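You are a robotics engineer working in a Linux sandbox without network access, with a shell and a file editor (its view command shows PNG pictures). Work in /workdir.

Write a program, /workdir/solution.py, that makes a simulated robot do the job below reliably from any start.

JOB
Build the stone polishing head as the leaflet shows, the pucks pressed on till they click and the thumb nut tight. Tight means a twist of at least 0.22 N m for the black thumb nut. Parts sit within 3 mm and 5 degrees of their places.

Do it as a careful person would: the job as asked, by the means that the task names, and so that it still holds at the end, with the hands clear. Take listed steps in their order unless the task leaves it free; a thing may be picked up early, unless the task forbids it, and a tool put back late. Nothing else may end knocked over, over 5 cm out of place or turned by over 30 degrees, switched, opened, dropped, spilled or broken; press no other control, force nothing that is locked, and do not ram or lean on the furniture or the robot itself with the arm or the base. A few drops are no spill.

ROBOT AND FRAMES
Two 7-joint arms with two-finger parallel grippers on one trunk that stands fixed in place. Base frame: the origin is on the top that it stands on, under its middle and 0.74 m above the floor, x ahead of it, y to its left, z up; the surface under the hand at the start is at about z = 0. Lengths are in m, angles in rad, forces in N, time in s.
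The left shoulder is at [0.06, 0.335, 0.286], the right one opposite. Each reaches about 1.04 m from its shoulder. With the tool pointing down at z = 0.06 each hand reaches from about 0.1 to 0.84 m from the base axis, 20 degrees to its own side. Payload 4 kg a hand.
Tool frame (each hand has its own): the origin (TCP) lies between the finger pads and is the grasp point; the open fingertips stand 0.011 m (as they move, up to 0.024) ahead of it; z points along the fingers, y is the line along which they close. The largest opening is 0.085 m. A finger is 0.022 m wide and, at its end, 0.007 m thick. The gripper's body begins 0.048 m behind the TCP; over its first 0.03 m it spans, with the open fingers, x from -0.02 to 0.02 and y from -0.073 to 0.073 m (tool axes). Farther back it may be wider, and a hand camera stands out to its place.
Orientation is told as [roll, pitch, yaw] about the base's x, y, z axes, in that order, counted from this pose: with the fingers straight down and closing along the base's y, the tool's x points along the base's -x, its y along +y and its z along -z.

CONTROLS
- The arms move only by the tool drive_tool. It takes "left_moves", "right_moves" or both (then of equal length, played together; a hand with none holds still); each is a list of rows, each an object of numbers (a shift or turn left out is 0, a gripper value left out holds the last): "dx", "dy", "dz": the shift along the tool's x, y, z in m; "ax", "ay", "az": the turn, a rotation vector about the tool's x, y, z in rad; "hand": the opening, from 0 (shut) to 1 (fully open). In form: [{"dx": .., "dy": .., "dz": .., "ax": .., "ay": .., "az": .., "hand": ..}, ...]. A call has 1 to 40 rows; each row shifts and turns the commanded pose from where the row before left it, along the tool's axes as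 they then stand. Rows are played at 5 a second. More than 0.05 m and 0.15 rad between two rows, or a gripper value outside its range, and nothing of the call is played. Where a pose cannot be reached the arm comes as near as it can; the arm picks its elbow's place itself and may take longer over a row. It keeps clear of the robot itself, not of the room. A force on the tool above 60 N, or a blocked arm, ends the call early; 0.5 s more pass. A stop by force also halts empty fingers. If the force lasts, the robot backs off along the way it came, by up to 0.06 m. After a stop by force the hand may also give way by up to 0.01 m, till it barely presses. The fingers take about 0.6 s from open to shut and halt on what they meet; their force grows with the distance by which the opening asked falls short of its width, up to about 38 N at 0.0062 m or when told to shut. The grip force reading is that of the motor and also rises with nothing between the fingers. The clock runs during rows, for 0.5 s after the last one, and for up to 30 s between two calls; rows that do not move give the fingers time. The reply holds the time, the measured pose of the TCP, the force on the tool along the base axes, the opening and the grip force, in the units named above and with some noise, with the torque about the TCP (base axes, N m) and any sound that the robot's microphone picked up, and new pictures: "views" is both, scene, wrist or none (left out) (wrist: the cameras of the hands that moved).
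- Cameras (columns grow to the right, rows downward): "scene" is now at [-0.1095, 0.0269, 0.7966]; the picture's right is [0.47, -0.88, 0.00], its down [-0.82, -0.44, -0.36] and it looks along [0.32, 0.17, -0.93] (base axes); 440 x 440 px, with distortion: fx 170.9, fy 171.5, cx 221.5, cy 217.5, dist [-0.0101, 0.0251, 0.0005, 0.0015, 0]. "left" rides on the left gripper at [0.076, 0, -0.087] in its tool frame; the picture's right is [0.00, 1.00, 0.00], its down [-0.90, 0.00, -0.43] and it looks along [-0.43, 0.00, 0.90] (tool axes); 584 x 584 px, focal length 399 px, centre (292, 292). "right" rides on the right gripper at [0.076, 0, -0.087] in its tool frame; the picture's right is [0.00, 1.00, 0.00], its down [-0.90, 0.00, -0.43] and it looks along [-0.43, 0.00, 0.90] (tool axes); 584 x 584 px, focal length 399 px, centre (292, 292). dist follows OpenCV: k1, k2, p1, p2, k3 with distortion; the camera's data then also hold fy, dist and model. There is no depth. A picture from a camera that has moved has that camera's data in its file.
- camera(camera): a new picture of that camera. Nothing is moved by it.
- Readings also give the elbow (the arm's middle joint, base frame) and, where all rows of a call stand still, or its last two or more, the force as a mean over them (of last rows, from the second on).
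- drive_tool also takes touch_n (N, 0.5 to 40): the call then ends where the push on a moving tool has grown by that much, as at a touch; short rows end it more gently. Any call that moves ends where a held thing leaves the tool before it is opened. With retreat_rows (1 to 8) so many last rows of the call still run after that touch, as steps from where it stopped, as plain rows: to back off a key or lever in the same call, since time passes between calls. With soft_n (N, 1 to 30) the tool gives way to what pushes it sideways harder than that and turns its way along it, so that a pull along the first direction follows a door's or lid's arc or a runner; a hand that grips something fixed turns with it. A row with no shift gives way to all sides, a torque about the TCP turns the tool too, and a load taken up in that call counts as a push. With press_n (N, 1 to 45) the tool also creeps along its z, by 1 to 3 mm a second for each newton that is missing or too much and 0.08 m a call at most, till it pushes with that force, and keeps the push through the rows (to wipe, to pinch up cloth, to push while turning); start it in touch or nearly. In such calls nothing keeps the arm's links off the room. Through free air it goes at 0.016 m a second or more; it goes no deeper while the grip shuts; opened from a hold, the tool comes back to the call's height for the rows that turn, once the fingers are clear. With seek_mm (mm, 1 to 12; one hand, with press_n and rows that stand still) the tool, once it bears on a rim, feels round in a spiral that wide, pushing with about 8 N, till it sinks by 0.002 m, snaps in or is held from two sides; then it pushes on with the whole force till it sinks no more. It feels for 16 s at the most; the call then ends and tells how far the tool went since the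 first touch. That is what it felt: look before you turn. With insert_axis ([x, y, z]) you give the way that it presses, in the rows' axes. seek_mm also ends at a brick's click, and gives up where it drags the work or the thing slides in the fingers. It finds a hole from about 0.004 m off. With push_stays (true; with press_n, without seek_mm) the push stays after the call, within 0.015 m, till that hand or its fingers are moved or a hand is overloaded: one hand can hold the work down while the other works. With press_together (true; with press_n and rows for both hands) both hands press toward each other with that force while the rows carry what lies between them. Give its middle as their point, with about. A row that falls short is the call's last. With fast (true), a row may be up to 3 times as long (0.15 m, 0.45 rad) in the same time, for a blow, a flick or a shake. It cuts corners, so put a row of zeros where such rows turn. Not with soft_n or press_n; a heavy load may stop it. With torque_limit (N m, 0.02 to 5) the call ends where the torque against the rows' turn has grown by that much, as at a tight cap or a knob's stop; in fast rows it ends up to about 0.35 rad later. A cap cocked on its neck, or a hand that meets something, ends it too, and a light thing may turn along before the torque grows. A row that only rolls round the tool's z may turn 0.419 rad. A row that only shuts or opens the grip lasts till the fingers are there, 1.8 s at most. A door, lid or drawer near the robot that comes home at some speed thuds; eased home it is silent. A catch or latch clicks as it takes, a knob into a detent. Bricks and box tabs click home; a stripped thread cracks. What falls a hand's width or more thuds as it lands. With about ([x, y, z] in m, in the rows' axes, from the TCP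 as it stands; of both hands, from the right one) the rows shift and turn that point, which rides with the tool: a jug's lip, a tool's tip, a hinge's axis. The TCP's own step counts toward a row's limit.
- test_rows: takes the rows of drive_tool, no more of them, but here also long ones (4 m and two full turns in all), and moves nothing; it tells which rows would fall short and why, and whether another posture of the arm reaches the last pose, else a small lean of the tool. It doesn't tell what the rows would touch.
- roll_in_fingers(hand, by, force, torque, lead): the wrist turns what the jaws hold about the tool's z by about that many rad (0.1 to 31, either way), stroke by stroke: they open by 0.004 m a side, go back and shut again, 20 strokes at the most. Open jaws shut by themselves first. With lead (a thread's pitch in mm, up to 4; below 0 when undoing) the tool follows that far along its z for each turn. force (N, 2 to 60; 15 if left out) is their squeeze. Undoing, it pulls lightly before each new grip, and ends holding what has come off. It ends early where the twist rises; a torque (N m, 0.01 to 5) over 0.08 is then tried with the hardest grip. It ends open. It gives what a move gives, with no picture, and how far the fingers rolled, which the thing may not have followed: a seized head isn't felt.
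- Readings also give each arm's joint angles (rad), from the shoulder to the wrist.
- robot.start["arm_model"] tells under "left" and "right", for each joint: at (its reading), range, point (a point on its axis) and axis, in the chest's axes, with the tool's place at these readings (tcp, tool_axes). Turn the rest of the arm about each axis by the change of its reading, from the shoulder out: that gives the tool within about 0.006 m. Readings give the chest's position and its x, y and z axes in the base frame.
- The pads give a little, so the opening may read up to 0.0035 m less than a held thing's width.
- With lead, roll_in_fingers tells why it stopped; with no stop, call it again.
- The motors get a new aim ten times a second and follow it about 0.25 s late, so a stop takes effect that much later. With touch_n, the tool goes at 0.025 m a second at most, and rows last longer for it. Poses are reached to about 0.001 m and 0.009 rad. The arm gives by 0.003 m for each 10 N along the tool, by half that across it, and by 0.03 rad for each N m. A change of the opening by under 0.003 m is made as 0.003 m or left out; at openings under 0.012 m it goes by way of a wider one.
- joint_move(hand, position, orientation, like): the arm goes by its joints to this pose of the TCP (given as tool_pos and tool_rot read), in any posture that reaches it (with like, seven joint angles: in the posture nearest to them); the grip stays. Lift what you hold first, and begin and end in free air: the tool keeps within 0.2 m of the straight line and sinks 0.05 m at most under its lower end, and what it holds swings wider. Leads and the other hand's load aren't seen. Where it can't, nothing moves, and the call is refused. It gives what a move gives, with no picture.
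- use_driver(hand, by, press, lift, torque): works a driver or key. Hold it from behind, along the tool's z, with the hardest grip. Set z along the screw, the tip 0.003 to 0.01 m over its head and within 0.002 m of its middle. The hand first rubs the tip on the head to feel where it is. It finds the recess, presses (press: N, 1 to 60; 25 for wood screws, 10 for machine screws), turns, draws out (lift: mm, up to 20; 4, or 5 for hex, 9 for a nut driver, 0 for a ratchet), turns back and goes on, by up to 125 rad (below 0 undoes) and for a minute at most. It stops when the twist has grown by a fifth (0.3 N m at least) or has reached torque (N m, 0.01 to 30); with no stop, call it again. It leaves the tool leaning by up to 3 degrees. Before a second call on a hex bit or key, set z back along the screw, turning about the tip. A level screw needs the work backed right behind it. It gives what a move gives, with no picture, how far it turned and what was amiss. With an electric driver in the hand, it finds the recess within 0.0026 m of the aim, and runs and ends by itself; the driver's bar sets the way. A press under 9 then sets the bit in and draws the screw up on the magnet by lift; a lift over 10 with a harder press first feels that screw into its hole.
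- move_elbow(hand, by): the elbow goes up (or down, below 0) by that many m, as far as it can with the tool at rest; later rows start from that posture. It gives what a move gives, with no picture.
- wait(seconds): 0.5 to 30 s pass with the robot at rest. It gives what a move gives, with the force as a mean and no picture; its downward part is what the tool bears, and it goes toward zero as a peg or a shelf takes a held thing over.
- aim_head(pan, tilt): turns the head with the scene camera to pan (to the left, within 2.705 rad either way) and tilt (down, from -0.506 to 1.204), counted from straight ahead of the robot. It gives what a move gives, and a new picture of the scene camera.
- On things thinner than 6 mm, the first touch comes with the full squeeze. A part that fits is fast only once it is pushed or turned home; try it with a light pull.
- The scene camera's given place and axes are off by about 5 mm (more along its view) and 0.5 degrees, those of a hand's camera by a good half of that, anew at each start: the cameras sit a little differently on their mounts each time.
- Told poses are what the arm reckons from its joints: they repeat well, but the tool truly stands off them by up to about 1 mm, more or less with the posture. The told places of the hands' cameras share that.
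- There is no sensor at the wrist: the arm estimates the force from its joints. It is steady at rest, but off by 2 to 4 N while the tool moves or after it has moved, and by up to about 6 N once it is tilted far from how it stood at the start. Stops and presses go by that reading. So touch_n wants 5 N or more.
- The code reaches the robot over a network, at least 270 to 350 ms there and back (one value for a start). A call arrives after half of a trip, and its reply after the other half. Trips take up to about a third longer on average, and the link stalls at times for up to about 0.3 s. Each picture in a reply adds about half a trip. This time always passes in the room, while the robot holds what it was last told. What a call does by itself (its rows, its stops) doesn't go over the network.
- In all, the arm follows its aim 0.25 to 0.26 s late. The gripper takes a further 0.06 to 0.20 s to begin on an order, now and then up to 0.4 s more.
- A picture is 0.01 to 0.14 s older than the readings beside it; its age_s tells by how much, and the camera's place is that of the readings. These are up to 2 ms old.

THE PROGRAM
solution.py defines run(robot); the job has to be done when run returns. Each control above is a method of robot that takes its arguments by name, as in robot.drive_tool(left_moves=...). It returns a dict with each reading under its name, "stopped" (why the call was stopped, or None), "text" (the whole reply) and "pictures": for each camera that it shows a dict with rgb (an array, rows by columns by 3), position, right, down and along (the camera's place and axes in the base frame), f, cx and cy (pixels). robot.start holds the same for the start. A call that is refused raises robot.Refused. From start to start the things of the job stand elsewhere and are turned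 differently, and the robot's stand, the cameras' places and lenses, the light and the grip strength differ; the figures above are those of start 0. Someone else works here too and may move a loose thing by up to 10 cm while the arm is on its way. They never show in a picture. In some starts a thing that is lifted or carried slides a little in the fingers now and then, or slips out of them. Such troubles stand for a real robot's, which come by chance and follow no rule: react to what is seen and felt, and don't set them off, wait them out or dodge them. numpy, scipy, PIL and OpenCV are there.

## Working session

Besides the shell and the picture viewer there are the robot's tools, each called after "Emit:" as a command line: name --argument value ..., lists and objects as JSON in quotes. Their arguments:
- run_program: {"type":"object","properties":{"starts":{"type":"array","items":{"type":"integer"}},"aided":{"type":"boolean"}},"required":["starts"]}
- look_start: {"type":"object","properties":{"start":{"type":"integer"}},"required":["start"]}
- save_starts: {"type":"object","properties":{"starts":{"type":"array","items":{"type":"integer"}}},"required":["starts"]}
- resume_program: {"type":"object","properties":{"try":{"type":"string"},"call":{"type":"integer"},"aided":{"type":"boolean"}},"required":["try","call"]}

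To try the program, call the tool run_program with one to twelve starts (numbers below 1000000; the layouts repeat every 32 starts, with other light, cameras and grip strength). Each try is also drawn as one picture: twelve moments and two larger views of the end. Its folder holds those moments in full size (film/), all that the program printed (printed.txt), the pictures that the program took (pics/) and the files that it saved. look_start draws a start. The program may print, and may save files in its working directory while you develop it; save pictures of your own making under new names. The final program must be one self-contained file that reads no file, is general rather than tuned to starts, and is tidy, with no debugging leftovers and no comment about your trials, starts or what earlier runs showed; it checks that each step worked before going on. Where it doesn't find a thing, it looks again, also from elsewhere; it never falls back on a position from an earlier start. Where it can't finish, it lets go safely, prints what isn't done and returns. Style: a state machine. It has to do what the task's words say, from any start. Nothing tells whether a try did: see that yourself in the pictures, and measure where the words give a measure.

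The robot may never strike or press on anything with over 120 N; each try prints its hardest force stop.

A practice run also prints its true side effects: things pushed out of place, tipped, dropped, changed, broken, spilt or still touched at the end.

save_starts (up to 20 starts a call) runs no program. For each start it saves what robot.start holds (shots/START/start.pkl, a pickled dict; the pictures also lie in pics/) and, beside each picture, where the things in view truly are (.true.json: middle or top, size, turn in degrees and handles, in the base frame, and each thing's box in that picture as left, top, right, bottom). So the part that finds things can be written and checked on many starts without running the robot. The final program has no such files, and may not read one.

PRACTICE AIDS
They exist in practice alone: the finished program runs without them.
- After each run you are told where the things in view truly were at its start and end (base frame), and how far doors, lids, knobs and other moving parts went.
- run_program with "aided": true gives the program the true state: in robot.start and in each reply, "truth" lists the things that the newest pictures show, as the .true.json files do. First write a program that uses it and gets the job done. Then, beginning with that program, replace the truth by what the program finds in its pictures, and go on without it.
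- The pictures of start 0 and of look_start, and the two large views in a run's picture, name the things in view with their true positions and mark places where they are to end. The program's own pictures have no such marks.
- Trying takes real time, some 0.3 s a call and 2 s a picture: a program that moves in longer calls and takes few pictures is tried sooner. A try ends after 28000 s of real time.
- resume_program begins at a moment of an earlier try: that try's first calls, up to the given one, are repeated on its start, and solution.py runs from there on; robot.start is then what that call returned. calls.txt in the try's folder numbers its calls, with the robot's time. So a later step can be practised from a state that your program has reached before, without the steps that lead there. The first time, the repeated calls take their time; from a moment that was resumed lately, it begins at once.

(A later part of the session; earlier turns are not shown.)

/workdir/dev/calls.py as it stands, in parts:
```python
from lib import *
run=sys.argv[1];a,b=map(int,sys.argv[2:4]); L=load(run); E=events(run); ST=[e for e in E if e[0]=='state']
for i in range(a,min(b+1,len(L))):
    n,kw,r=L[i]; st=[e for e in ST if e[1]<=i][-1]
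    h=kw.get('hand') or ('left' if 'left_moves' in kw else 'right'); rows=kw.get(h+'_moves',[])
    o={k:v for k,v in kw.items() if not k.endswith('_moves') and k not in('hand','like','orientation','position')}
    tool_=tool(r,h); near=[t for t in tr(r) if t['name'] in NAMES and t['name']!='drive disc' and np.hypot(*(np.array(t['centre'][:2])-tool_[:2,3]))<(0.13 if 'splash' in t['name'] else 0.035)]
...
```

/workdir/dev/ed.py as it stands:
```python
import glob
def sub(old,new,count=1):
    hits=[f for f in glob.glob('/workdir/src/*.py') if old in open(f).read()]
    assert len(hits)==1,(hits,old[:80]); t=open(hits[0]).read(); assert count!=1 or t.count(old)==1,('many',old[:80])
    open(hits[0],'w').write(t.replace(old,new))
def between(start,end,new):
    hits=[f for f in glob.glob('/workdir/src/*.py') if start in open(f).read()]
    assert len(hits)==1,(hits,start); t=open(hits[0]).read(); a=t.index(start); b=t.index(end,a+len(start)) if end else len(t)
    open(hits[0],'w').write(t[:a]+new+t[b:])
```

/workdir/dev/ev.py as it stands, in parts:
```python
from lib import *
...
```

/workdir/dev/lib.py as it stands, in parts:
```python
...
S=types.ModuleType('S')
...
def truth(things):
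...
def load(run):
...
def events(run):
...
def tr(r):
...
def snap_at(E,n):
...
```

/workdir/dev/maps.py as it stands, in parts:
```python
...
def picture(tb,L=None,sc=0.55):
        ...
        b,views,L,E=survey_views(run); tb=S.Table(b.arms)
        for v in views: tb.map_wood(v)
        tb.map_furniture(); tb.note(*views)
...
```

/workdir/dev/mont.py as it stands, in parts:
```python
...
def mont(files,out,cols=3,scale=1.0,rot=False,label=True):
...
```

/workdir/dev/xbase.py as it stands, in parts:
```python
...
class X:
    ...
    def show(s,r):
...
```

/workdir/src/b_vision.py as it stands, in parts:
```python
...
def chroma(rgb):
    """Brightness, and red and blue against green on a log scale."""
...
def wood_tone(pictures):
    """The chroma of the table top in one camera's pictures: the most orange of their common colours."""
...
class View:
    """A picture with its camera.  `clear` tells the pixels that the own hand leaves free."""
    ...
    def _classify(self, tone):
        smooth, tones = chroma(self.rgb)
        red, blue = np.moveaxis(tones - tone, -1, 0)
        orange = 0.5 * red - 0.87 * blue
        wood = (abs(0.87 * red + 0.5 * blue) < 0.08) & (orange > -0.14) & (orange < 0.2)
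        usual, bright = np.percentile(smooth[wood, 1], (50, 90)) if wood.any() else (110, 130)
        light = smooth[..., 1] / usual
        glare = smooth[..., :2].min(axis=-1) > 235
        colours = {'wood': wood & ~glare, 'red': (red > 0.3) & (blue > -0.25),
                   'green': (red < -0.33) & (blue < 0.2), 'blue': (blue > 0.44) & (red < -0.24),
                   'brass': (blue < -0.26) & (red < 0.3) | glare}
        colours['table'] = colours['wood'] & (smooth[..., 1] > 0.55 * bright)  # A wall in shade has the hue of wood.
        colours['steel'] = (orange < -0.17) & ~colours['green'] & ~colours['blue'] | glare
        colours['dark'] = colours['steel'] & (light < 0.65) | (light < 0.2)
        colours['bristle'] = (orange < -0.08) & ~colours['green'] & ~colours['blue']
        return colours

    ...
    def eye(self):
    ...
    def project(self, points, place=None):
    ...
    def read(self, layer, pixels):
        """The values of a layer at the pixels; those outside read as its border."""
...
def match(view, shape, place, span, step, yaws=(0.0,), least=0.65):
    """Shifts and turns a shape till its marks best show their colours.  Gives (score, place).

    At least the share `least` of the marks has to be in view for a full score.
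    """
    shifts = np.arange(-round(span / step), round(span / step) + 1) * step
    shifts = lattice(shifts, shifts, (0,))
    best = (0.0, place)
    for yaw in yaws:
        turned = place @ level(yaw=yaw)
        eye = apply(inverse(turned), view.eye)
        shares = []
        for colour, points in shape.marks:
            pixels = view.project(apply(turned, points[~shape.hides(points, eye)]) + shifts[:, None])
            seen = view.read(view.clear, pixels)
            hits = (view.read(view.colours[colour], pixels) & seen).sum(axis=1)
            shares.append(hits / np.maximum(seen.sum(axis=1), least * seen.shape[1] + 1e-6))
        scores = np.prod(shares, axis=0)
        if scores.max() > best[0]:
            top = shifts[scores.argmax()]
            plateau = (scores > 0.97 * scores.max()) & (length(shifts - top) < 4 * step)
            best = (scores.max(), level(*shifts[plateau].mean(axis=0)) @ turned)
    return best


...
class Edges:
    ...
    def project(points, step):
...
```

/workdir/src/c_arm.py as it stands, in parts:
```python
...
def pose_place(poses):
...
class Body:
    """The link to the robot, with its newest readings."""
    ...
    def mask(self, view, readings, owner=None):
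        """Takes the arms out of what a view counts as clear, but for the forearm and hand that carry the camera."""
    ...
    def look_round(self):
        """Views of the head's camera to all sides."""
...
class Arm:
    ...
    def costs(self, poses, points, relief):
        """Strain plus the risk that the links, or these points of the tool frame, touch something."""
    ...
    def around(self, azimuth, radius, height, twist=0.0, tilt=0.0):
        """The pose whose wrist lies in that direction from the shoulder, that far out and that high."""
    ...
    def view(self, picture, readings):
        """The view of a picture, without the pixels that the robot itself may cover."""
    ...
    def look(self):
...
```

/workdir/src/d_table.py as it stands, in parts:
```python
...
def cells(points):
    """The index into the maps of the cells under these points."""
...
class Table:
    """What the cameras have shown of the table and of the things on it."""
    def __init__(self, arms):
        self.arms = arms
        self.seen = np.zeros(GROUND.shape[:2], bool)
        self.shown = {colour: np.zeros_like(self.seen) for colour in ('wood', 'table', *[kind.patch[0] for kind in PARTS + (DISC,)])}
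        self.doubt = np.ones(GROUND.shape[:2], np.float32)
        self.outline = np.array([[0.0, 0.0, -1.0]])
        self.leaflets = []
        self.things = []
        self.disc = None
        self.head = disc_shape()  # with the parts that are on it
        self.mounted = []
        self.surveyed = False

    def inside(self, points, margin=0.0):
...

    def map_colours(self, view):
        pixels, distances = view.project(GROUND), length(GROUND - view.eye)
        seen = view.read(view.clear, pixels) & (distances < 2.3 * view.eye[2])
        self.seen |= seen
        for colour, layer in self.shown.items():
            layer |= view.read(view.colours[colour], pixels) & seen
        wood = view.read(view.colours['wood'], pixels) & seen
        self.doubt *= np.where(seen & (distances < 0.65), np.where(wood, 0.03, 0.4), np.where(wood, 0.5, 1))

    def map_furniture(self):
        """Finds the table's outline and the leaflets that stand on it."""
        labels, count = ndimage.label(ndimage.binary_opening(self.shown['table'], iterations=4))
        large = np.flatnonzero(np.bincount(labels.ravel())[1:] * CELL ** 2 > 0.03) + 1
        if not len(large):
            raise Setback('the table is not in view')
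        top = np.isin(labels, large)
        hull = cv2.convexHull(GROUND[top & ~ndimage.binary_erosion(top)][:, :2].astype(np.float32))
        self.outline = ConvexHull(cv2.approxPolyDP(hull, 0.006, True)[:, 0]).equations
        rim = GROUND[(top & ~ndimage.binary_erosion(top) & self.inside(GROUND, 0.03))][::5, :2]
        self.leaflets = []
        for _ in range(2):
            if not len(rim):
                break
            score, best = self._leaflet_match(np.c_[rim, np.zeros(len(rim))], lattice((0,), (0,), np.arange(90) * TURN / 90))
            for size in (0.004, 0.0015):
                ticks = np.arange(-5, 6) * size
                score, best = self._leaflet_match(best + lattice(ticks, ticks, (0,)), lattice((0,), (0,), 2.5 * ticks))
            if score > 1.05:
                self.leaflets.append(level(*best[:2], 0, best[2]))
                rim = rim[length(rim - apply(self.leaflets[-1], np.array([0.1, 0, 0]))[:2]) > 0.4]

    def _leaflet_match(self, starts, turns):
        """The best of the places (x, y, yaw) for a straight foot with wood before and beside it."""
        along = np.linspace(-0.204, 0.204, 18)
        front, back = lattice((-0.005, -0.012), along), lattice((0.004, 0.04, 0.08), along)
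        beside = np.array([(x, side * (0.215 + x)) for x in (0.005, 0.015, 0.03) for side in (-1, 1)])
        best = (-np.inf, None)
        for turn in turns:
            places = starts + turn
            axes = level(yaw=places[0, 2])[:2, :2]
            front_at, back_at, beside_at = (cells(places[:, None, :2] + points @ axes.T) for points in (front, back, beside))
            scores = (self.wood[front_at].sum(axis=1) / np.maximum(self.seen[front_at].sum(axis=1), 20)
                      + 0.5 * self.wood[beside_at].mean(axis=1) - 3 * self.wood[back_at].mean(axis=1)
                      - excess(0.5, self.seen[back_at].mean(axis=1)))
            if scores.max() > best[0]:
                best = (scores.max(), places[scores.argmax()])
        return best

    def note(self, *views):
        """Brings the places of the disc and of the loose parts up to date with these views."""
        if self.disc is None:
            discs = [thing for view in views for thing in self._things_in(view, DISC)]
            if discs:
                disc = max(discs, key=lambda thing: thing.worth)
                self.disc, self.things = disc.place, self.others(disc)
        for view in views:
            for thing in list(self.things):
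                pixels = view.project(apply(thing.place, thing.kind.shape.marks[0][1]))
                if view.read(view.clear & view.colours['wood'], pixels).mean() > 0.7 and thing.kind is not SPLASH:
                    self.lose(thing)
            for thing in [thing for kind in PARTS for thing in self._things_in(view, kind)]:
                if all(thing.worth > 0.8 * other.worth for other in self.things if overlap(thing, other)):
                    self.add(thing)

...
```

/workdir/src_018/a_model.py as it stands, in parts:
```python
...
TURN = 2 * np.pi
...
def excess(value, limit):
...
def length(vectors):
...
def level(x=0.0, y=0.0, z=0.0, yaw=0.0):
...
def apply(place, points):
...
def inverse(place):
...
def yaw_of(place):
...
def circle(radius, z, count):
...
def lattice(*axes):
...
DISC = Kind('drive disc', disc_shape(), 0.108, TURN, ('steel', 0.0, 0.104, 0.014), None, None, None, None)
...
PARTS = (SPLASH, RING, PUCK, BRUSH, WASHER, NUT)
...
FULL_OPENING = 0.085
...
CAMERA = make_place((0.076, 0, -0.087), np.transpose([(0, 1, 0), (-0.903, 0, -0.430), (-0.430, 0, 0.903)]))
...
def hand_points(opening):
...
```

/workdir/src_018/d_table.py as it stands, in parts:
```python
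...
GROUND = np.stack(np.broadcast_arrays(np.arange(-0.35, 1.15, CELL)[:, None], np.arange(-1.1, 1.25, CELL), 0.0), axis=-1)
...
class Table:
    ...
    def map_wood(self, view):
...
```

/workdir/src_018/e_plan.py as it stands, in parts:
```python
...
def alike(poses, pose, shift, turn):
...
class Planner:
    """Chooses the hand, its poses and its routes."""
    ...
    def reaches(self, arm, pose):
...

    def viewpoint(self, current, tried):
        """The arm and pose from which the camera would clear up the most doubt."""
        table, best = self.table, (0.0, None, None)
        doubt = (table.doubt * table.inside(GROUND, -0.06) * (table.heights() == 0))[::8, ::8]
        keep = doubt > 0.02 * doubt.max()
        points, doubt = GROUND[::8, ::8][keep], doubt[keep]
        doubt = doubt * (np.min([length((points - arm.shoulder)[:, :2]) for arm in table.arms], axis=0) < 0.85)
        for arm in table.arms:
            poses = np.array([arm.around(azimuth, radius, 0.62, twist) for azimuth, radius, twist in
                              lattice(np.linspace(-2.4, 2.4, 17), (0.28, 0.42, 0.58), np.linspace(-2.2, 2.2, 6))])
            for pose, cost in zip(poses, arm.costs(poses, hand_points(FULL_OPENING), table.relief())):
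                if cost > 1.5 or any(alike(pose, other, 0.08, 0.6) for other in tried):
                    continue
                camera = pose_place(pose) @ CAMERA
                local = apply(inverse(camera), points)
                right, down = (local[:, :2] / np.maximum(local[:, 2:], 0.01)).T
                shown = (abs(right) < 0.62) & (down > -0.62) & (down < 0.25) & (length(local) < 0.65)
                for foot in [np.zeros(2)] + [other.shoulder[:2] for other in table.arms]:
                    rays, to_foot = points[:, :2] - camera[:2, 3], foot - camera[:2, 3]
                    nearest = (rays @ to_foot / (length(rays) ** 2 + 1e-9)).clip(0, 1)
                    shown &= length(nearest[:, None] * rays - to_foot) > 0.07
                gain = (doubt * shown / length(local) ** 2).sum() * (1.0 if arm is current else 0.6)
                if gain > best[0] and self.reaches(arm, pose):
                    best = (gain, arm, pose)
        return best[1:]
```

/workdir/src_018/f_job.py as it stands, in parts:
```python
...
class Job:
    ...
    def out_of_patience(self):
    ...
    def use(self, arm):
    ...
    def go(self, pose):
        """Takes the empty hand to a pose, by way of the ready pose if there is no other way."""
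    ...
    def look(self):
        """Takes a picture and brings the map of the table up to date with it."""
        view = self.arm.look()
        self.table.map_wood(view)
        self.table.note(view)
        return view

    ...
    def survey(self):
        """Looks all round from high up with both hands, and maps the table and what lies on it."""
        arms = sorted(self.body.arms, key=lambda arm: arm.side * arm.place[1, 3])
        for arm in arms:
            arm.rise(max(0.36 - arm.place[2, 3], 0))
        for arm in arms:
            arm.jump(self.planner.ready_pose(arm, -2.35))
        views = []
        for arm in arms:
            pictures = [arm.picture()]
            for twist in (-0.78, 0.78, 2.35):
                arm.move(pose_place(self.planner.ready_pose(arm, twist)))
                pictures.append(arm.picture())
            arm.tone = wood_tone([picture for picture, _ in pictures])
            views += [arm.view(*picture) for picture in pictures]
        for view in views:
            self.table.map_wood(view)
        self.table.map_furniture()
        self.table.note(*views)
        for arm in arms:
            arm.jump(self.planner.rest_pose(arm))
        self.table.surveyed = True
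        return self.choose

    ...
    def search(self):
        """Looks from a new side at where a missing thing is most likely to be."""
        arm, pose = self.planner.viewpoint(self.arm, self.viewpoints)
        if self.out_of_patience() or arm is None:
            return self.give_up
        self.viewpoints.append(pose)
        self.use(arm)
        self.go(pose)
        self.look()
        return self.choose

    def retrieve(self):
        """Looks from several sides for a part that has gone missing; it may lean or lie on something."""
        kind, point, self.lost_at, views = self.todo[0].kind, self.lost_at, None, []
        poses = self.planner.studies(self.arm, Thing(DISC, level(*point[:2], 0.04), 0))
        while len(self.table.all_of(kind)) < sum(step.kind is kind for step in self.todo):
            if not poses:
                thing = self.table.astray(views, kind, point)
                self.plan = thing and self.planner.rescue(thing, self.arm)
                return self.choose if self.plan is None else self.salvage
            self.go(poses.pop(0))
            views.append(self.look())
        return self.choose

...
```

```bash
cd /workdir/dev; python3 - <<'EOF'
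from ed import *
between("        self.seen = np.zeros(GROUND.shape[:2], bool)","        self.doubt = np.ones","""        self.seen, self.wood, self.top = np.zeros((3, *GROUND.shape[:2]), bool)
        self.hints = {kind.name: np.zeros_like(self.seen) for kind in (DISC, *PARTS)}  # where its colour has shown
""")
between("    def map_colours(self, view):","        large = np.flatnonzero","""    def map_colours(self, view):
        pixels, distances = view.project(GROUND), length(GROUND - view.eye)
        seen = view.read(view.clear, pixels) & (distances < 2.3 * view.eye[2])
        wood, top = (view.read(ndimage.binary_erosion(view.colours[colour], iterations=2), pixels) & seen
                     for colour in ('wood', 'table'))
        self.seen |= seen
        self.wood |= wood
        self.top |= top
        for kind in (DISC, *PARTS):
            self.hints[kind.name] |= view.read(view.colours[kind.patch[0]], pixels) & seen
        self.doubt *= np.where(seen & (distances < 0.65), np.where(wood, 0.03, 0.4), np.where(wood, 0.5, 1))

    def map_furniture(self):
        \"\"\"Finds the table's outline and the leaflets that stand on it.\"\"\"
        labels, _ = ndimage.label(ndimage.binary_opening(self.top, iterations=4))
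""")
sub("""        self.table.map_wood(view)
        self.table.note(view)""","""        self.table.map_colours(view)
        self.table.note(view)""")
sub("""        for view in views:
            self.table.map_wood(view)
""","""        for view in views + self.body.look_round():
            self.table.map_colours(view)
""")
sub("""Looks all round from high up with both hands, and maps""","""Looks all round with both hands and with the head, and maps""")
between("    def viewpoint(self, current, tried):",None,'''    def in_sight(self, pose, points):
        """How well the hand's camera would see these points of the table from a pose."""
        camera = pose_place(pose) @ CAMERA
        local = apply(inverse(camera), points)
        right, down = np.moveaxis(local[..., :2] / np.maximum(local[..., 2:], 0.01), -1, 0)
        shown = (abs(right) < 0.62) & (down > -0.62) & (down < 0.25) & (length(local) < 0.65)
        rays = points[..., :2] - camera[:2, 3]
        for foot in [np.zeros(2)] + [arm.shoulder[:2] for arm in self.table.arms]:
            nearest = (rays @ (foot - camera[:2, 3]) / (length(rays) ** 2 + 1e-9)).clip(0, 1)
            shown &= length(camera[:2, 3] + nearest[..., None] * rays - foot) > 0.07
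        return shown / length(local) ** 2

    def viewpoint(self, kind, current, tried):
        """The arm and pose from which the camera is the most likely to find a thing of this kind."""
        table, best = self.table, (0.0, None, None)
        relief, reach = table.relief(), np.min([length((GROUND - arm.shoulder)[..., :2]) for arm in table.arms], axis=0)
        doubt = table.doubt * (1 + 30 * table.hints[kind.name]) * (relief.heights == 0) * table.inside(GROUND)
        doubt = cv2.blur(doubt * (reach < 0.85), (8, 8))[::8, ::8]
        keep = doubt > 0.005 * doubt.max()
        for arm in table.arms:
            poses = np.array([arm.around(azimuth, radius, 0.62, twist) for azimuth, radius, twist in
                              lattice(np.linspace(-2.4, 2.4, 17), (0.28, 0.42, 0.58), np.linspace(-2.2, 2.2, 6))])
            for pose, cost in zip(poses, arm.costs(poses, hand_points(FULL_OPENING), relief)):
                if cost < 1.5 and not any(alike(pose, other, 0.08, 0.6) for other in tried):
                    gain = doubt[keep] @ self.in_sight(pose, GROUND[::8, ::8][keep]) * (1.0 if arm is current else 0.6)
                    if gain > best[0] and self.reaches(arm, pose):
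                        best = (gain, arm, pose)
        return best[1:]
''')
between("        arm, pose = self.planner.viewpoint(self.arm, self.viewpoints)","    def retrieve","""        kind = DISC if self.table.disc is None else self.todo[0].kind
        arm, pose = self.planner.viewpoint(kind, self.arm, self.viewpoints)
        if self.out_of_patience() or arm is None:
            return self.give_up
        self.viewpoints.append(pose)
        self.table.doubt[self.planner.in_sight(pose, GROUND) > 0] *= 0.5  # Also where the view turns out to be barred.
        self.use(arm)
        self.go(pose)
        self.look()
        return self.choose

""")
EOF
sed -i 's/map_wood/map_colours/' lib.py maps.py
cat > t_probe.py <<'EOF'
from maps import *
import time
def probe(s):
    P=pickle.load(open(f'../runs/019_start{s}/probe.pkl','rb')); r0=pickle.load(open(f'../shots/{s%32}/start.pkl','rb'))
    class R: start=r0
    b=S.Body(R); views=[]
    for k,a in enumerate(sorted(b.arms,key=lambda a:a.name)):
        mine=[(p,r) for p,r in P[:8] if S.length(np.array(p['position'])-r[a.name+'_tool_pos'])<0.13]
        a.tone=S.wood_tone([p for p,r in mine]); views+=[a.view(p,r) for p,r in mine]
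    tone=S.wood_tone([p for p,r in P[8:]]); heads=[b.mask(S.View(p,tone),r) for p,r in P[8:]]
    return b,views,heads,P
ims=[]
for s in (43,58,41,60,37,53):
    b,views,heads,P=probe(s); tb=S.Table(b.arms); t=time.time()
    for v in views+heads: tb.map_colours(v)
    t1=time.time(); tb.map_furniture(); t2=time.time(); tb.note(*views); pl=S.Planner(tb); t3=time.time()
    arm,pose=pl.viewpoint(S.SPLASH,None,[]); t4=time.time()
    T={t['name']:t for r in (P[8][1],P[9][1],P[10][1],P[11][1]) for t in tr(r)}
    im=picture(tb,sc=1); im[::-1,::-1][tb.hints['splash ring']]=(0,255,255); sh=(pl.in_sight(pose,S.GROUND)>0)[::-1,::-1]
    im[cv2.morphologyEx(sh.astype('u1'),cv2.MORPH_GRADIENT,np.ones((3,3)))>0]=(255,0,0)
    ims.append(cv2.resize(im,None,fx=.6,fy=.6,interpolation=cv2.INTER_AREA))
    print(s,len(views),arm.name,pose.round(2),'t %.1f %.1f %.1f %.1f'%(t1-t,t2-t1,t3-t2,t4-t3),[(np.round((l@S.level(0.0965))[:2,3],3).tolist(),round(np.degrees(S.yaw_of(l))-90)) for l in tb.leaflets],[(t['centre'][:2],t['yaw']) for n,t in T.items() if 'leaflet' in n])
mont(ims,'m.png',3)
EOF
python3 t_probe.py
```

```text
43 8 left [0.27 0.87 0.31 1.64 0.  ] t 1.7 0.5 21.4 9.5 [([0.574, -0.321], -90), ([0.574, 0.541], -91)] [([0.569, -0.32], -90.0)]
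58 8 right [ 0.61 -0.16  0.31 -1.9   0.  ] t 1.6 0.6 46.3 7.3 [([0.477, -0.317], -175)] [([0.466, -0.317], -174.0)]
41 8 left [ 0.64  0.33  0.31 -0.44  0.  ] t 1.6 0.4 37.6 9.6 [([0.545, -0.049], -135), ([-0.036, -0.626], -136)] [([0.538, -0.054], -134.0)]
60 8 left [0.34 0.33 0.31 0.44 0.  ] t 1.5 0.5 11.0 3.0 [([0.624, -0.284], -92), ([0.601, 0.715], -100)] [([0.619, -0.27], -90.0)]
37 8 left [0.61 0.16 0.31 1.9  0.  ] t 1.4 0.5 38.8 6.6 [([0.532, -0.287], -181)] [([0.533, -0.284], 178.0)]
53 8 left [0.21 0.72 0.31 3.4  0.  ] t 1.6 0.6 28.8 7.6 [([0.588, 0.544], -95), ([0.57, -0.435], -92)] [([0.569, -0.42], -90.0)]
```

View /workdir/dev/m.png

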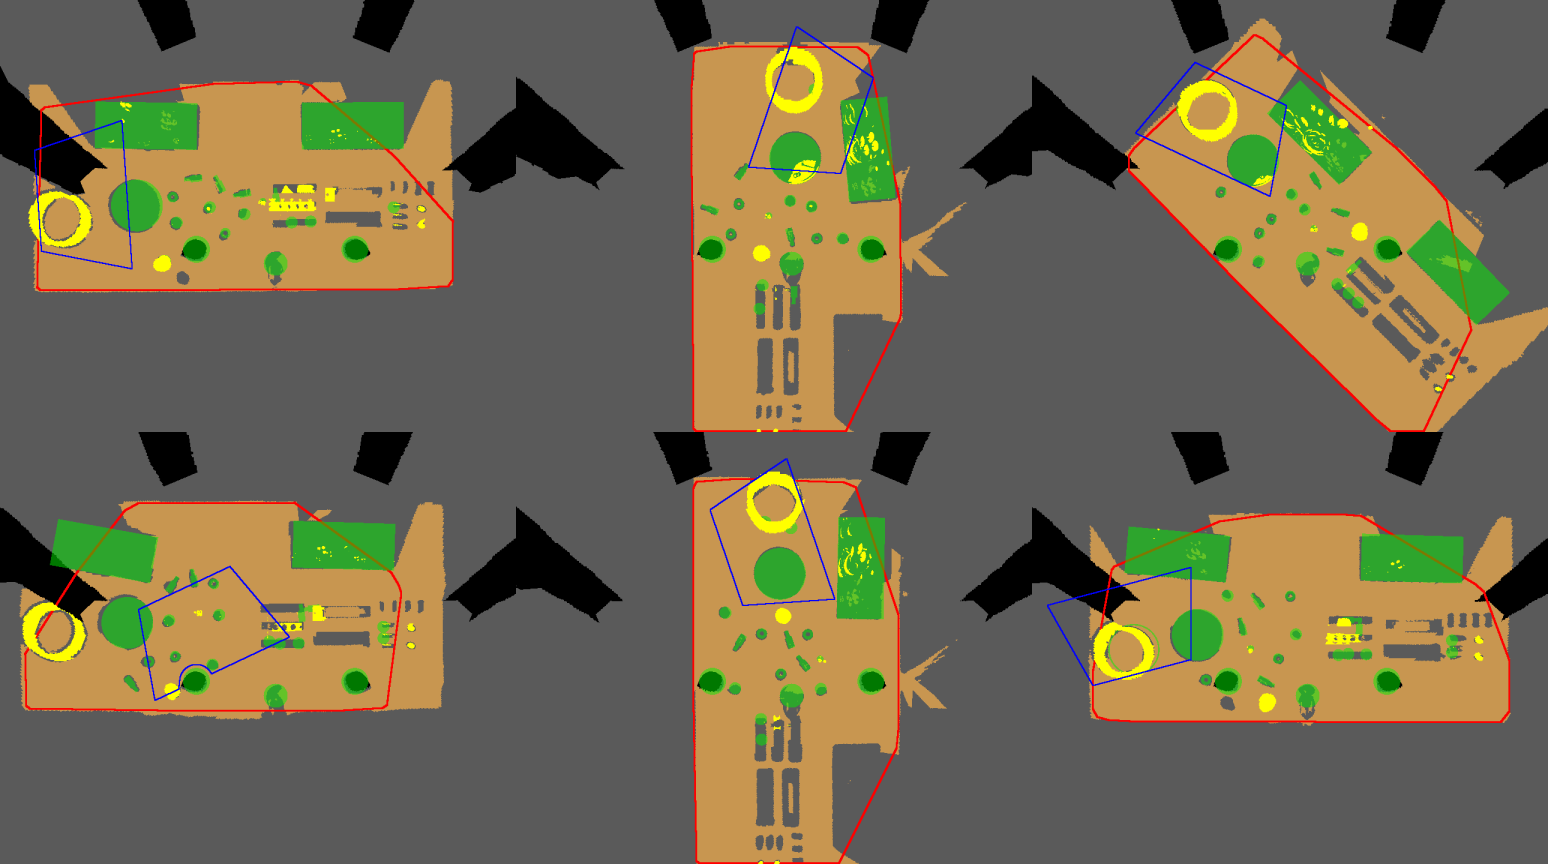

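```bash
cd /workdir/dev; python3 - <<'EOF'
from lib import *
out=[]
for d in sorted(glob.glob('../shots/*')):
    r=pickle.load(open(d+'/start.pkl','rb')); p=r['pictures']['scene']; T=truth(json.load(open(d+'/pics/000_scene.true.json'))['things'])
    sp=[pl for k,pl in T if k is S.SPLASH]
    if not sp: continue
    v=S.View(p,S.wood_tone([p])); sm,_=S.chroma(v.rgb); w=v.colours['wood']; b=np.percentile(sm[w,1],90)
    px=v.project(S.apply(sp[0],S.circle(0.14,0,60))); ok=v.read(w,px)
    if ok.sum()>5: out.append((d.split('/')[-1],round(float(np.percentile(v.read(sm[...,1],px)[ok],75)/b),2)))
print(sorted(out,key=lambda x:x[1]))
EOF
```

```text
[('20', 0.59), ('10', 0.63), ('14', 0.63), ('9', 0.63), ('25', 0.64), ('28', 0.64), ('6', 0.64), ('17', 0.65), ('30', 0.65), ('4', 0.65), ('2', 0.66), ('26', 0.66), ('5', 0.67), ('19', 0.68), ('22', 0.68), ('1', 0.69), ('13', 0.69), ('7', 0.69), ('16', 0.71), ('24', 0.71), ('0', 0.72), ('12', 0.72), ('27', 0.72), ('29', 0.72), ('3', 0.72), ('11', 0.73), ('15', 0.75), ('21', 0.75), ('31', 0.75), ('23', 0.76), ('8', 0.77), ('18', 0.78)]
```

```bash
cd /workdir/dev; python3 - <<'EOF'
from ed import *
sub("0.55 * bright)  # A wall in shade has the hue of wood.","0.5 * bright)  # A wall in shade has the hue of wood.")
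between("        hull = cv2.convexHull(GROUND[top","        self.leaflets = []\n        for _","""        rim = GROUND[top & ~ndimage.binary_erosion(top)][:, :2]
        self.outline = ConvexHull(cv2.boxPoints(cv2.minAreaRect(rim.astype(np.float32)))).equations
        rim = rim[self.inside(rim, 0.03)][::5]
""")
EOF
sed -i 's/tb.note(\*views);/tb.disc=[p for r in (P[9][1],P[10][1],P[11][1],P[7][1],P[3][1],P[0][1]) for k,p,_ in true_places(r) if k is S.DISC][0];/' t_probe.py
sed -i "s/    T={t\['name'\]:t for r in .*/    T={t['name']:t for r in [pickle.load(open(f'..\/shots\/{s%32}\/start.pkl','rb'))]+[p[1] for p in P] for t in tr(r)}/" t_probe.py
python3 t_probe.py; grep -A12 '"polishing head leaflet"' ../shots/28/pics/000_*.true.json | tr -d ' \n' | cut -c1-300
```

```text
43 8 left [0.27 0.87 0.31 0.76 0.  ] t 1.5 0.4 0.0 7.5 [([0.574, -0.322], -90), ([0.574, 0.54], -91)] [([0.569, -0.32], -90.0)]
58 8 right [ 0.54 -0.    0.31  1.92  0.  ] t 1.6 0.3 0.0 6.5 [([0.478, -0.318], -175), ([0.829, -0.438], -219)] [([0.466, -0.317], -174.0)]
41 8 left [ 0.64  0.33  0.31 -0.44  0.  ] t 1.7 0.4 0.0 7.6 [([0.544, -0.05], -135), ([-0.037, -0.627], -136)] [([0.538, -0.054], -134.0)]
60 8 left [0.27 0.87 0.31 3.4  0.  ] t 1.6 0.4 0.0 6.9 [([0.624, -0.283], -92), ([0.601, 0.717], -100)] [([0.619, -0.27], -90.0)]
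37 8 left [0.61 0.16 0.31 1.9  0.  ] t 1.4 0.4 0.0 5.6 [([0.535, -0.287], -182)] [([0.533, -0.284], 178.0)]
53 8 left [0.21 0.72 0.31 3.4  0.  ] t 1.4 0.4 0.0 7.3 [([0.57, -0.435], -92), ([0.589, 0.544], -95)] [([0.569, -0.42], -90.0)]
../shots/28/pics/000_left.true.json:{"time_s":0.0,"things":[{"name":"drivedisc","centre":[0.31,0.614,0.022],"size":[0.216,0.216,0.043],"yaw":-95.0,"tilt":0,"foot_top_z":[0.0,0.043],"box":[222,0,480,183]},{"name":"redcushionring","centre":[0.468,0.261,0.005],"size":[0.044,0.044,0.01],"yaw":-144.0,"ti
```

View /workdir/dev/m.png

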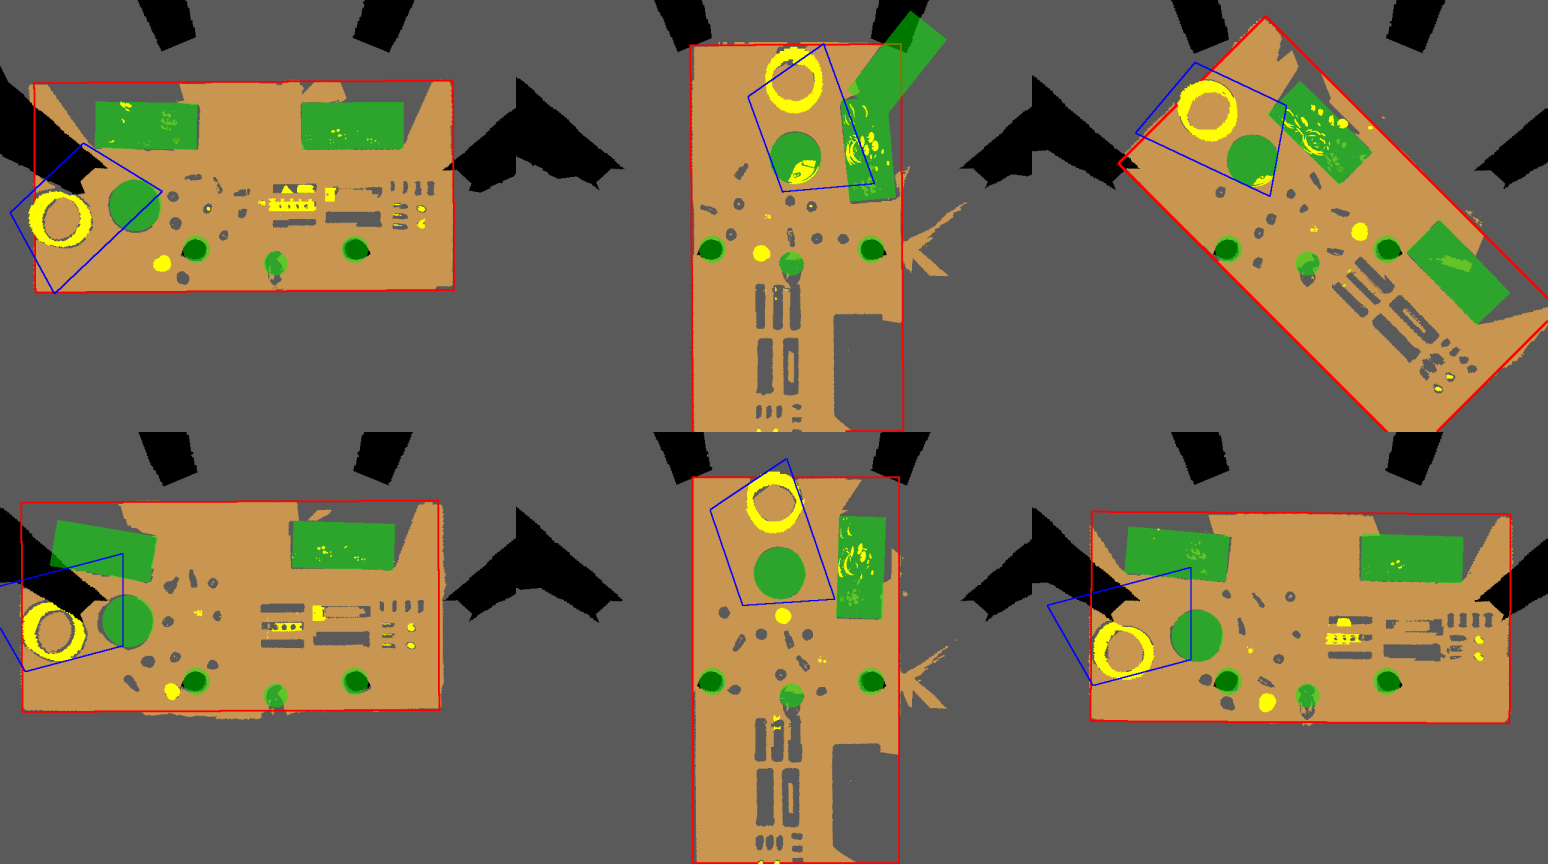

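```bash
cd /workdir/dev; python3 - <<'EOF'
from ed import *
between("            score, best = self._leaflet_match(np.c_[rim","            for size in","""            score, best = self._leaflet_match(np.c_[rim, 0 * rim[:, 0]], np.arange(180) * TURN / 180)
""")
sub("lattice(ticks, ticks, (0,)), lattice((0,), (0,), 2.5 * ticks))","lattice(ticks, ticks, (0,)), 2.5 * ticks)")
between("        best = (-np.inf, None)\n        for turn in turns:","            if scores.max() > best[0]:\n                best = (scores.max(), places","""        vacant, best = self.wood | ~self.inside(GROUND), (-np.inf, None)
        for turn in turns:
            places = starts + [0, 0, turn]
            axes = level(yaw=places[0, 2])[:2, :2]
            before, under, sides = (cells(places[:, None, :2] + points @ axes.T) for points in (front, back, beside))
            scores = (self.wood[before].sum(axis=1) / np.maximum(self.seen[before].sum(axis=1), 20)
                      + 0.5 * self.wood[sides].mean(axis=1) - 3 * vacant[under].mean(axis=1)
                      - excess(0.5, self.seen[under].mean(axis=1)))
""")
EOF
python3 t_probe.py | cut -c1-200; python3 ev.py 18:43 0 110 | cut -c1-500; python3 ev.py 18:36 0 2000 | grep -B1 -A1 retake | cut -c1-700;  python3 ev.py 18:53 0 2000 | grep '!!' | cut -c1-300
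```

```text
43 8 left [0.27 0.87 0.31 0.76 0.  ] t 1.8 1.1 0.0 7.8 [([0.574, -0.322], -90), ([0.574, 0.54], -91)] [([0.569, -0.32], -90.0)]
58 8 right [ 0.61 -0.16  0.31  2.5   0.  ] t 1.6 1.0 0.0 6.1 [([0.478, -0.318], -175)] [([0.466, -0.317], -174.0)]
41 8 left [ 0.64  0.33  0.31 -0.44  0.  ] t 1.4 1.0 0.0 8.2 [([0.544, -0.05], -135), ([-0.036, -0.627], -136)] [([0.538, -0.054], -134.0)]
60 8 left [0.27 0.87 0.31 3.4  0.  ] t 1.6 1.0 0.0 7.5 [([0.624, -0.283], -92), ([0.601, 0.717], -100)] [([0.619, -0.27], -90.0)]
37 8 left [0.61 0.16 0.31 1.9  0.  ] t 1.5 1.0 0.0 5.9 [([0.535, -0.287], -182)] [([0.533, -0.284], 178.0)]
53 8 left [0.21 0.72 0.31 3.4  0.  ] t 1.6 1.2 0.0 7.3 [([0.57, -0.435], -92), ([0.588, 0.544], -95)] [([0.569, -0.42], -90.0)]
 survey@1
 choose@21 calibrate@22
 choose@32 approach@32[cushion ring l step 0 c0.3 t0.10 at [0.277 0.429]] ( 0.96 1.4,1.8) grasp@36 (h 0.84 -0.6,-0.1,0.0) carry@42 align@45 (h 0.83 0.0,0.0,0.0) (d 0.79 -0.2,0.2,0.4) (h 0.78 0.0,0.0,-0.6) (d 0.96 -0.0,-0.1,0.1) insert@48 release@49 check@51 (d 0.73 0.3,0.2,0.2) ( 0.80 -0.5,0.5)
 choose@53 calibrate@57 !!the cushion ring is not where it was!! recover@62
 choose@64 search@64
 choose@69 calibrate@69 !!the cushion ring is not where it was!! recover@74
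 choose@76 approach@80[cushion ring l step None c3.9 t0.51 at [-0.05   0.382]] ( 0.92 2.0,-3.4) grasp@87 (h 0.87 -0.2,0.2,0.0) carry@93 set_down@97
 choose@100 approach@100[cushion ring l step 2 c0.0 t0.00 at [0.373 0.449]] ( 0.95 2.0,-1.4) grasp@105
 choose@188 approach@188[puck r step 4 c0.4 t-0.10 at [0.326 0.128]] ( 0.72 -2.3,0.5) grasp@193 (h 0.61 0.3,-0.1,0.0) carry@198 align@201 (h 0.77 -0.0,0.1,-1.3) (d 0.74 -0.0,0.2,-0.4) (h 0.74 -0.0,-0.0,0.2) (d 0.85 0.0,-0.0,-0.3) insert@204 click@205 check@212 (d 0.77 0.1,0.0,-0.5) ( 0.70 0.3,0.3)
 choose@214 approach@214[brush block r step 7 c0.3 t0.00 at [0.225 0.098]] ( 0.91 -1.4,0.7) grasp@218 (h 0.82 0.3,-0.4,0.0) carry@223 align@226 (h 0.77 0.0,-0.2,-0.3) (d 0.81 -0.1,0.1,-1.0) (h 0.66 -0.0,-0.1,0.3) (d 0.83 -0.2,0.1,-0.3) insert@229 release@230 check@232 (d 0.77 0.1,0.0,-1.1) ( 0.56 0.2,0.3) retake@234 !!the brush block does not sit right!! recover@238 put_back@238 carry@238 set_down@241
 choose@244 approach@249[brush block l step 8 c0.8 t0.00 at [0.229 0.102]] ( 0.76 1.5,-1.1) grasp@253 (h 0.75 -0.1,0.4,0.0) carry@258 align@261 (h 0.75 -0.0,0.1,1.6) (d 0.72 -0.8,0.1,0.2) (h 0.69 -0.0,-0.0,-0.8) (d 0.76 0.3,0.0,0.2) insert@265 release@266 check@268 (d 0.78 -0.0,-0.1,0.0) ( 0.85 0.2,-0.4)
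 choose@79 approach@79[cushion ring l step None c3.6 t0.51 at [0.066 0.423]] ( 0.92 0.7,-1.3) !!there is no room for this hold on the cushion ring!! recover@84
 choose@212 approach@212[puck l step None c5.0 t0.58 at [-0.037  0.329]] ( 0.33 0.5,0.1) !!the puck is not where it was!! recover@220
 choose@309 approach@309[brush block l step 6 c1.0 t0.10 at [ 0.35  -0.154]] ( 0.04 0.0,0.3) !!the brush block is not where it was!! recover@316
 choose@341 approach@341[brush block l step None c3.5 t0.44 at [0.072 0.189]] !!the brush block lies otherwise than it seemed!! recover@345
```

```bash
cd /workdir/dev; python3 calls.py 18:36 228 237 | cut -c1-330; python3 - <<'EOF'
from lib import *
E=events('18:36'); print([ (e[1],e[2],e[3][0],e[3][1].round(4)) for e in E if e[0]=='fit' and 232<=e[1]<=234])
for n in (57,69):
    E=events('18:43'); d=snap_at(E,n); print(d['plan']['arm'],d['plan']['place'][:3,3],d['plan']['cost'],[(round(e[3][0],2)) for e in E if e[0]=='fit' and n<=e[1]<=n+5 and e[2]=='fit_at_any_depth'])
import os
os.system('python3 show.py 18:36 232 234 1 1.0; cp m.png a.png; python3 show.py 18:43 57 74 3 0.6; cp m.png b.png; python3 show.py 18:53 212 220 2 1.0; cp m.png c.png')
ims=[cv2.imread(f) for f in ('a.png','c.png','b.png')]; ims=[cv2.resize(i,None,fx=500/i.shape[0],fy=500/i.shape[0]) for i in ims]; cv2.imwrite('m.png',np.hstack(ims)[:,:2600])
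EOF
```

```text
228 align drive r 1 {'views': 'wrist'}  t489 [309.5, 310.1, 58.2, 1.18, -0.0] F [-2.3, -0.8, -0.7] Tz 0.19 w28.1   [('block', [0.315, 0.323, 0.044], -112.0, 0)]
229 insert drive r 9 {'touch_n': 8.0}  t492 [309.6, 310.0, 48.9, 1.18, -0.0] F [-1.3, -0.8, 0.1] Tz 0.08 w28.1 stopped in row 9 (right hand): the force on the tool changed by as much as was asked; the commanded pose now l  
230 release drive r 1  g35.0 t494 [309.6, 310.0, 48.8, 1.18, -0.0] F [-1.1, -0.3, -0.6] Tz 0.09 w34.8   
231 release drive r 5   t496 [309.5, 310.7, 99.0, 1.18, -0.0] F [-0.6, -0.7, -0.1] Tz -0.02 w34.8   
232 check drive r 1  g63.0 t497 [309.9, 309.8, 98.9, 1.18, -0.0] F [-1.1, 0.6, -0.1] Tz 0.01 w62.8   
233 check drive r 1 {'views': 'wrist'}  t498 [309.9, 309.8, 98.8, 1.18, -0.0] F [-1.2, 0.5, -0.2] Tz 0.0 w62.8   [('block', [0.315, 0.323, 0.035], -112.0, 0)]
234 retake drive r 2   t500 [309.3, 310.5, 98.8, 1.18, -0.0] F [-1.9, 0.0, -1.6] Tz -0.03 w62.8   
235 retake drive r 1  g35.0 t501 [309.3, 310.5, 98.7, 1.18, -0.0] F [-1.9, -0.2, -1.5] Tz -0.04 w34.8   
236 retake drive r 14 {'touch_n': 8.0}  t505 [309.4, 310.3, 49.2, 1.18, -0.0] F [0.9, -0.1, -0.4] Tz 0.17 w34.8   
237 retake drive r 1  g0.0 t507 [309.5, 310.4, 49.5, 1.18, -0.0] F [0.9, 0.0, 0.3] Tz 0.17 w28.1   
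[(234, 'find_disc', np.float64(0.7712031558185405), array([ 0.0001,  0.    , -0.0011, -0.0007, -0.0002,  0.0004])), (234, 'check', np.float64(0.5616438356164384), array([ 0.0002,  0.0003, -0.0011, -0.0005,  0.0001, -0.0019]))]
right [0.1145 0.2092 0.    ] 2.520010536508507 [np.float64(0.92), np.float64(0.91), np.float64(0.91), np.float64(0.91), np.float64(0.91), np.float64(0.91), np.float64(0.9)]
right [0.1212 0.2139 0.    ] 2.24331782665896 [np.float64(0.93), np.float64(0.93), np.float64(0.93), np.float64(0.93), np.float64(0.93), np.float64(0.93), np.float64(0.93)]
```

View /workdir/dev/m.png

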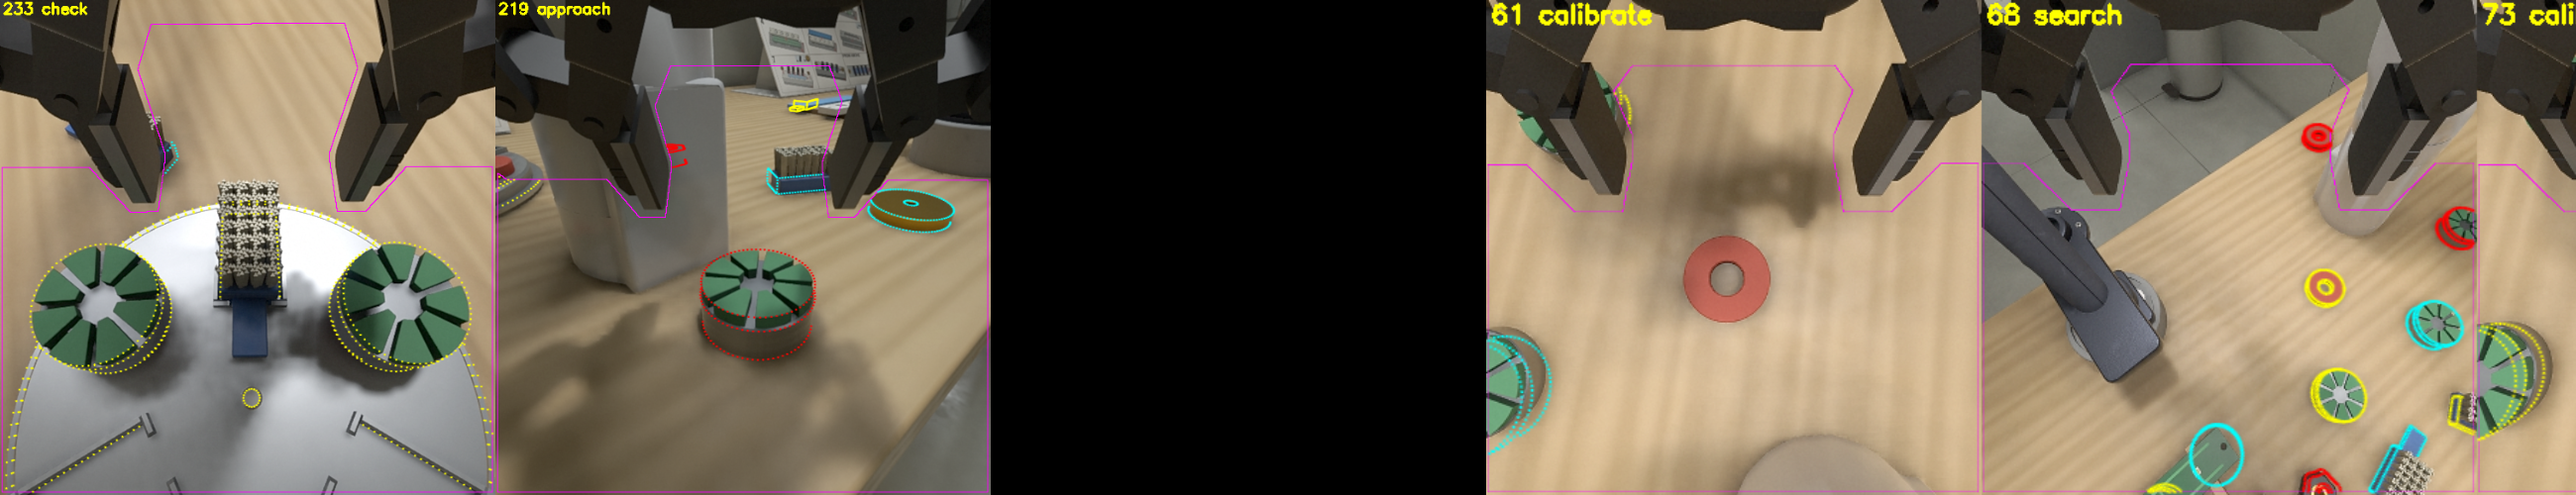

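```bash
cd /workdir/dev; python3 ev.py 14:27 314 345 | cut -c1-600; python3 calls.py 14:27 326 338 | cut -c1-300; python3 t_check.py 18:43 18:38 18:53 18:60 18:33 18:37 18:58 18:36 | cut -c1-220
```

```text
 (d 0.76 -0.1,0.1,0.2) ( 0.69 -0.1,0.2)
 choose@314 approach@314[brush block r step 6 c0.7 t0.20 at [ 0.475 -0.222]] ( 0.74 2.3,-1.7) grasp@318 (h 0.68 0.2,0.1,0.0) carry@323 align@327 (h 0.76 -0.0,-0.1,-1.1) (d 0.75 0.5,0.6,0.1) (h 0.37 -0.0,-0.0,2.9) (h 0.63 -1.3,0.0,0.9) (d 0.67 -0.2,0.0,0.5) (h 0.53 0.0,-0.1,-0.1) (d 0.56 0.2,-0.1,0.5) insert@333 release@335 check@337 (d 0.74 -0.2,0.0,-0.0) ( 0.58 -1.1,0.8)
 choose@338 approach@338[washer r step 9 c1.3 t0.10 at [ 0.246 -0.178]] ( 0.63 1.7,0.9) grasp@342
326 carry drive r 8   t677 [222.4, 205.7, 94.5, 0.96, 0.2] F [0.8, 0.0, 0.8] Tz -0.01 w28.1   
327 align drive r 1 {'views': 'wrist'}  t678 [222.7, 205.4, 94.7, 0.96, 0.2] F [0.7, -0.2, 0.9] Tz -0.02 w28.1   [('block', [0.215, 0.195, 0.079], 55.0, 0)]
328 align drive r 4   t680 [223.1, 206.2, 61.7, 0.97, 0.19] F [0.3, 1.1, 0.6] Tz 0.1 w28.1   
329 align drive r 1 {'views': 'wrist'}  t681 [223.0, 206.0, 61.6, 0.97, 0.19] F [0.5, 0.9, 0.7] Tz 0.11 w28.1   [('block', [0.215, 0.196, 0.046], 55.0, 0)]
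330 align drive r 2   t682 [224.7, 207.2, 61.5, 0.96, 0.31] F [0.4, -0.3, 1.1] Tz 0.03 w28.1   
331 align drive r 2   t684 [223.4, 206.4, 61.4, 0.96, 0.31] F [0.7, -0.5, 1.5] Tz 0.11 w28.1   
332 align drive r 1 {'views': 'wrist'}  t685 [223.4, 206.5, 61.4, 0.96, 0.31] F [0.8, -0.4, 1.5] Tz 0.08 w28.1   [('block', [0.215, 0.195, 0.047], 55.0, 6)]
333 insert drive r 9 {'touch_n': 8.0}  t688 [223.4, 206.4, 53.5, 0.96, 0.31] F [-0.6, -1.1, 1.7] Tz 0.13 w28.1 stopped in row 9 (right hand): the force on the tool changed by as much as was asked; the commanded pose now l  
334 insert drive r 3 {'press_n': 12, 'seek_mm': 3, 'insert_axis': [0.3012468718562797, -0.0, 0.9535461825191301]}  t705 [223.3, 206.5, 53.1, 0.99, 0.3] F [0.0, -3.6, 9.6] Tz 0.07 w28.1   
335 release drive r 1  g35.0 t707 [223.4, 206.5, 53.2, 0.99, 0.3] F [-0.4, 0.6, 0.8] Tz 0.12 w34.7   
336 release drive r 5   t709 [221.6, 206.9, 98.3, 0.97, 0.31] F [1.2, 0.2, 1.3] Tz -0.01 w34.7   
337 check drive r 1 {'views': 'wrist'}  t710 [221.7, 206.9, 97.9, 0.97, 0.31] F [1.3, 0.2, 1.3] Tz -0.01 w34.7   [('block', [0.215, 0.194, 0.038], 57.0, 5)]
338 approach drive r 1  g68.0 t712 [221.7, 206.9, 98.0, 0.97, 0.31] F [1.1, 0.0, 1.1] Tz -0.02 w68.0   
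approach splash ring 3 min [ 0.28  1.    0.9  -0.35] med [ 0.46  1.    0.93 -0.26] max [ 0.98  1.    0.93 -0.16]
approach cushion ring 32 min [ 0.28  0.89  0.87 -0.42] med [0.68 0.96 0.95 0.29] max [1.98 1.   0.98 0.71]
     off ('18:58', 96) [2.76 0.94 0.98 0.23]
approach puck 29 min [ 0.03  0.94  0.59 -1.45] med [ 0.93  0.97  0.72 -0.88] max [ 1.68  1.    0.82 -0.46]
     off ('18:53', 219) [ 7.23  0.97  0.33 -0.09]
approach brush block 28 min [ 0.11  0.8   0.54 -0.48] med [ 0.88  0.93  0.83 -0.21] max [1.92 1.   0.95 0.08]
     off ('18:38', 261) [15.3   0.48  0.64  0.05]
     off ('18:53', 315) [428.56   0.03   0.04  -0.  ]
     off ('18:53', 344) [6.75 0.09 0.22 0.17]
     off ('18:60', 237) [14.49  0.23  0.57 -0.04]
approach washer 11 min [ 0.63  1.    0.55 -1.61] med [ 0.99  1.    0.83 -1.02] max [2.04 1.   0.9  0.37]
approach thumb nut 8 min [ 0.21  0.74  0.64 -0.03] med [0.55 0.95 0.73 0.2 ] max [1.15 1.   0.79 0.26]
check splash ring 3 min [ 0.97  0.59  0.68 -1.01  0.69  2.99] med [ 1.04  0.59  0.69 -0.69  0.69  3.3 ] max [ 1.06  0.6   0.69 -0.29  0.69  3.68]
check cushion ring 24 min [ 0.12  0.63  0.7  -0.53  0.7   3.4 ] med [0.86 0.83 0.8  0.07 0.8  3.98] max [1.63 0.93 0.84 1.31 0.82 5.2 ]
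check puck 24 min [ 0.07  0.69  0.59 -1.49  0.6   2.44] med [ 0.58  0.81  0.71 -0.84  0.71  3.09] max [ 2.15  0.87  0.78 -0.26  0.76  3.67]
check brush block 24 min [ 0.16  0.63  0.5  -0.84  0.47  2.54] med [0.79 0.73 0.73 0.15 0.72 3.77] max [1.43 0.81 0.92 1.92 0.92 5.07]
     off ('18:58', 242) [5.12 0.77 0.78 0.48 0.82 4.16]
check washer 8 min [ 0.58  0.68  0.76 -1.12  0.76  2.8 ] med [0.88 0.7  0.82 0.04 0.81 3.94] max [1.79 0.73 0.89 0.33 0.89 4.26]
check thumb nut 8 min [ 0.25  0.64  0.75 -0.25  0.74  3.57] med [1.14 0.69 0.8  0.3  0.78 4.08] max [2.4  0.73 0.84 0.53 0.83 4.32]
```

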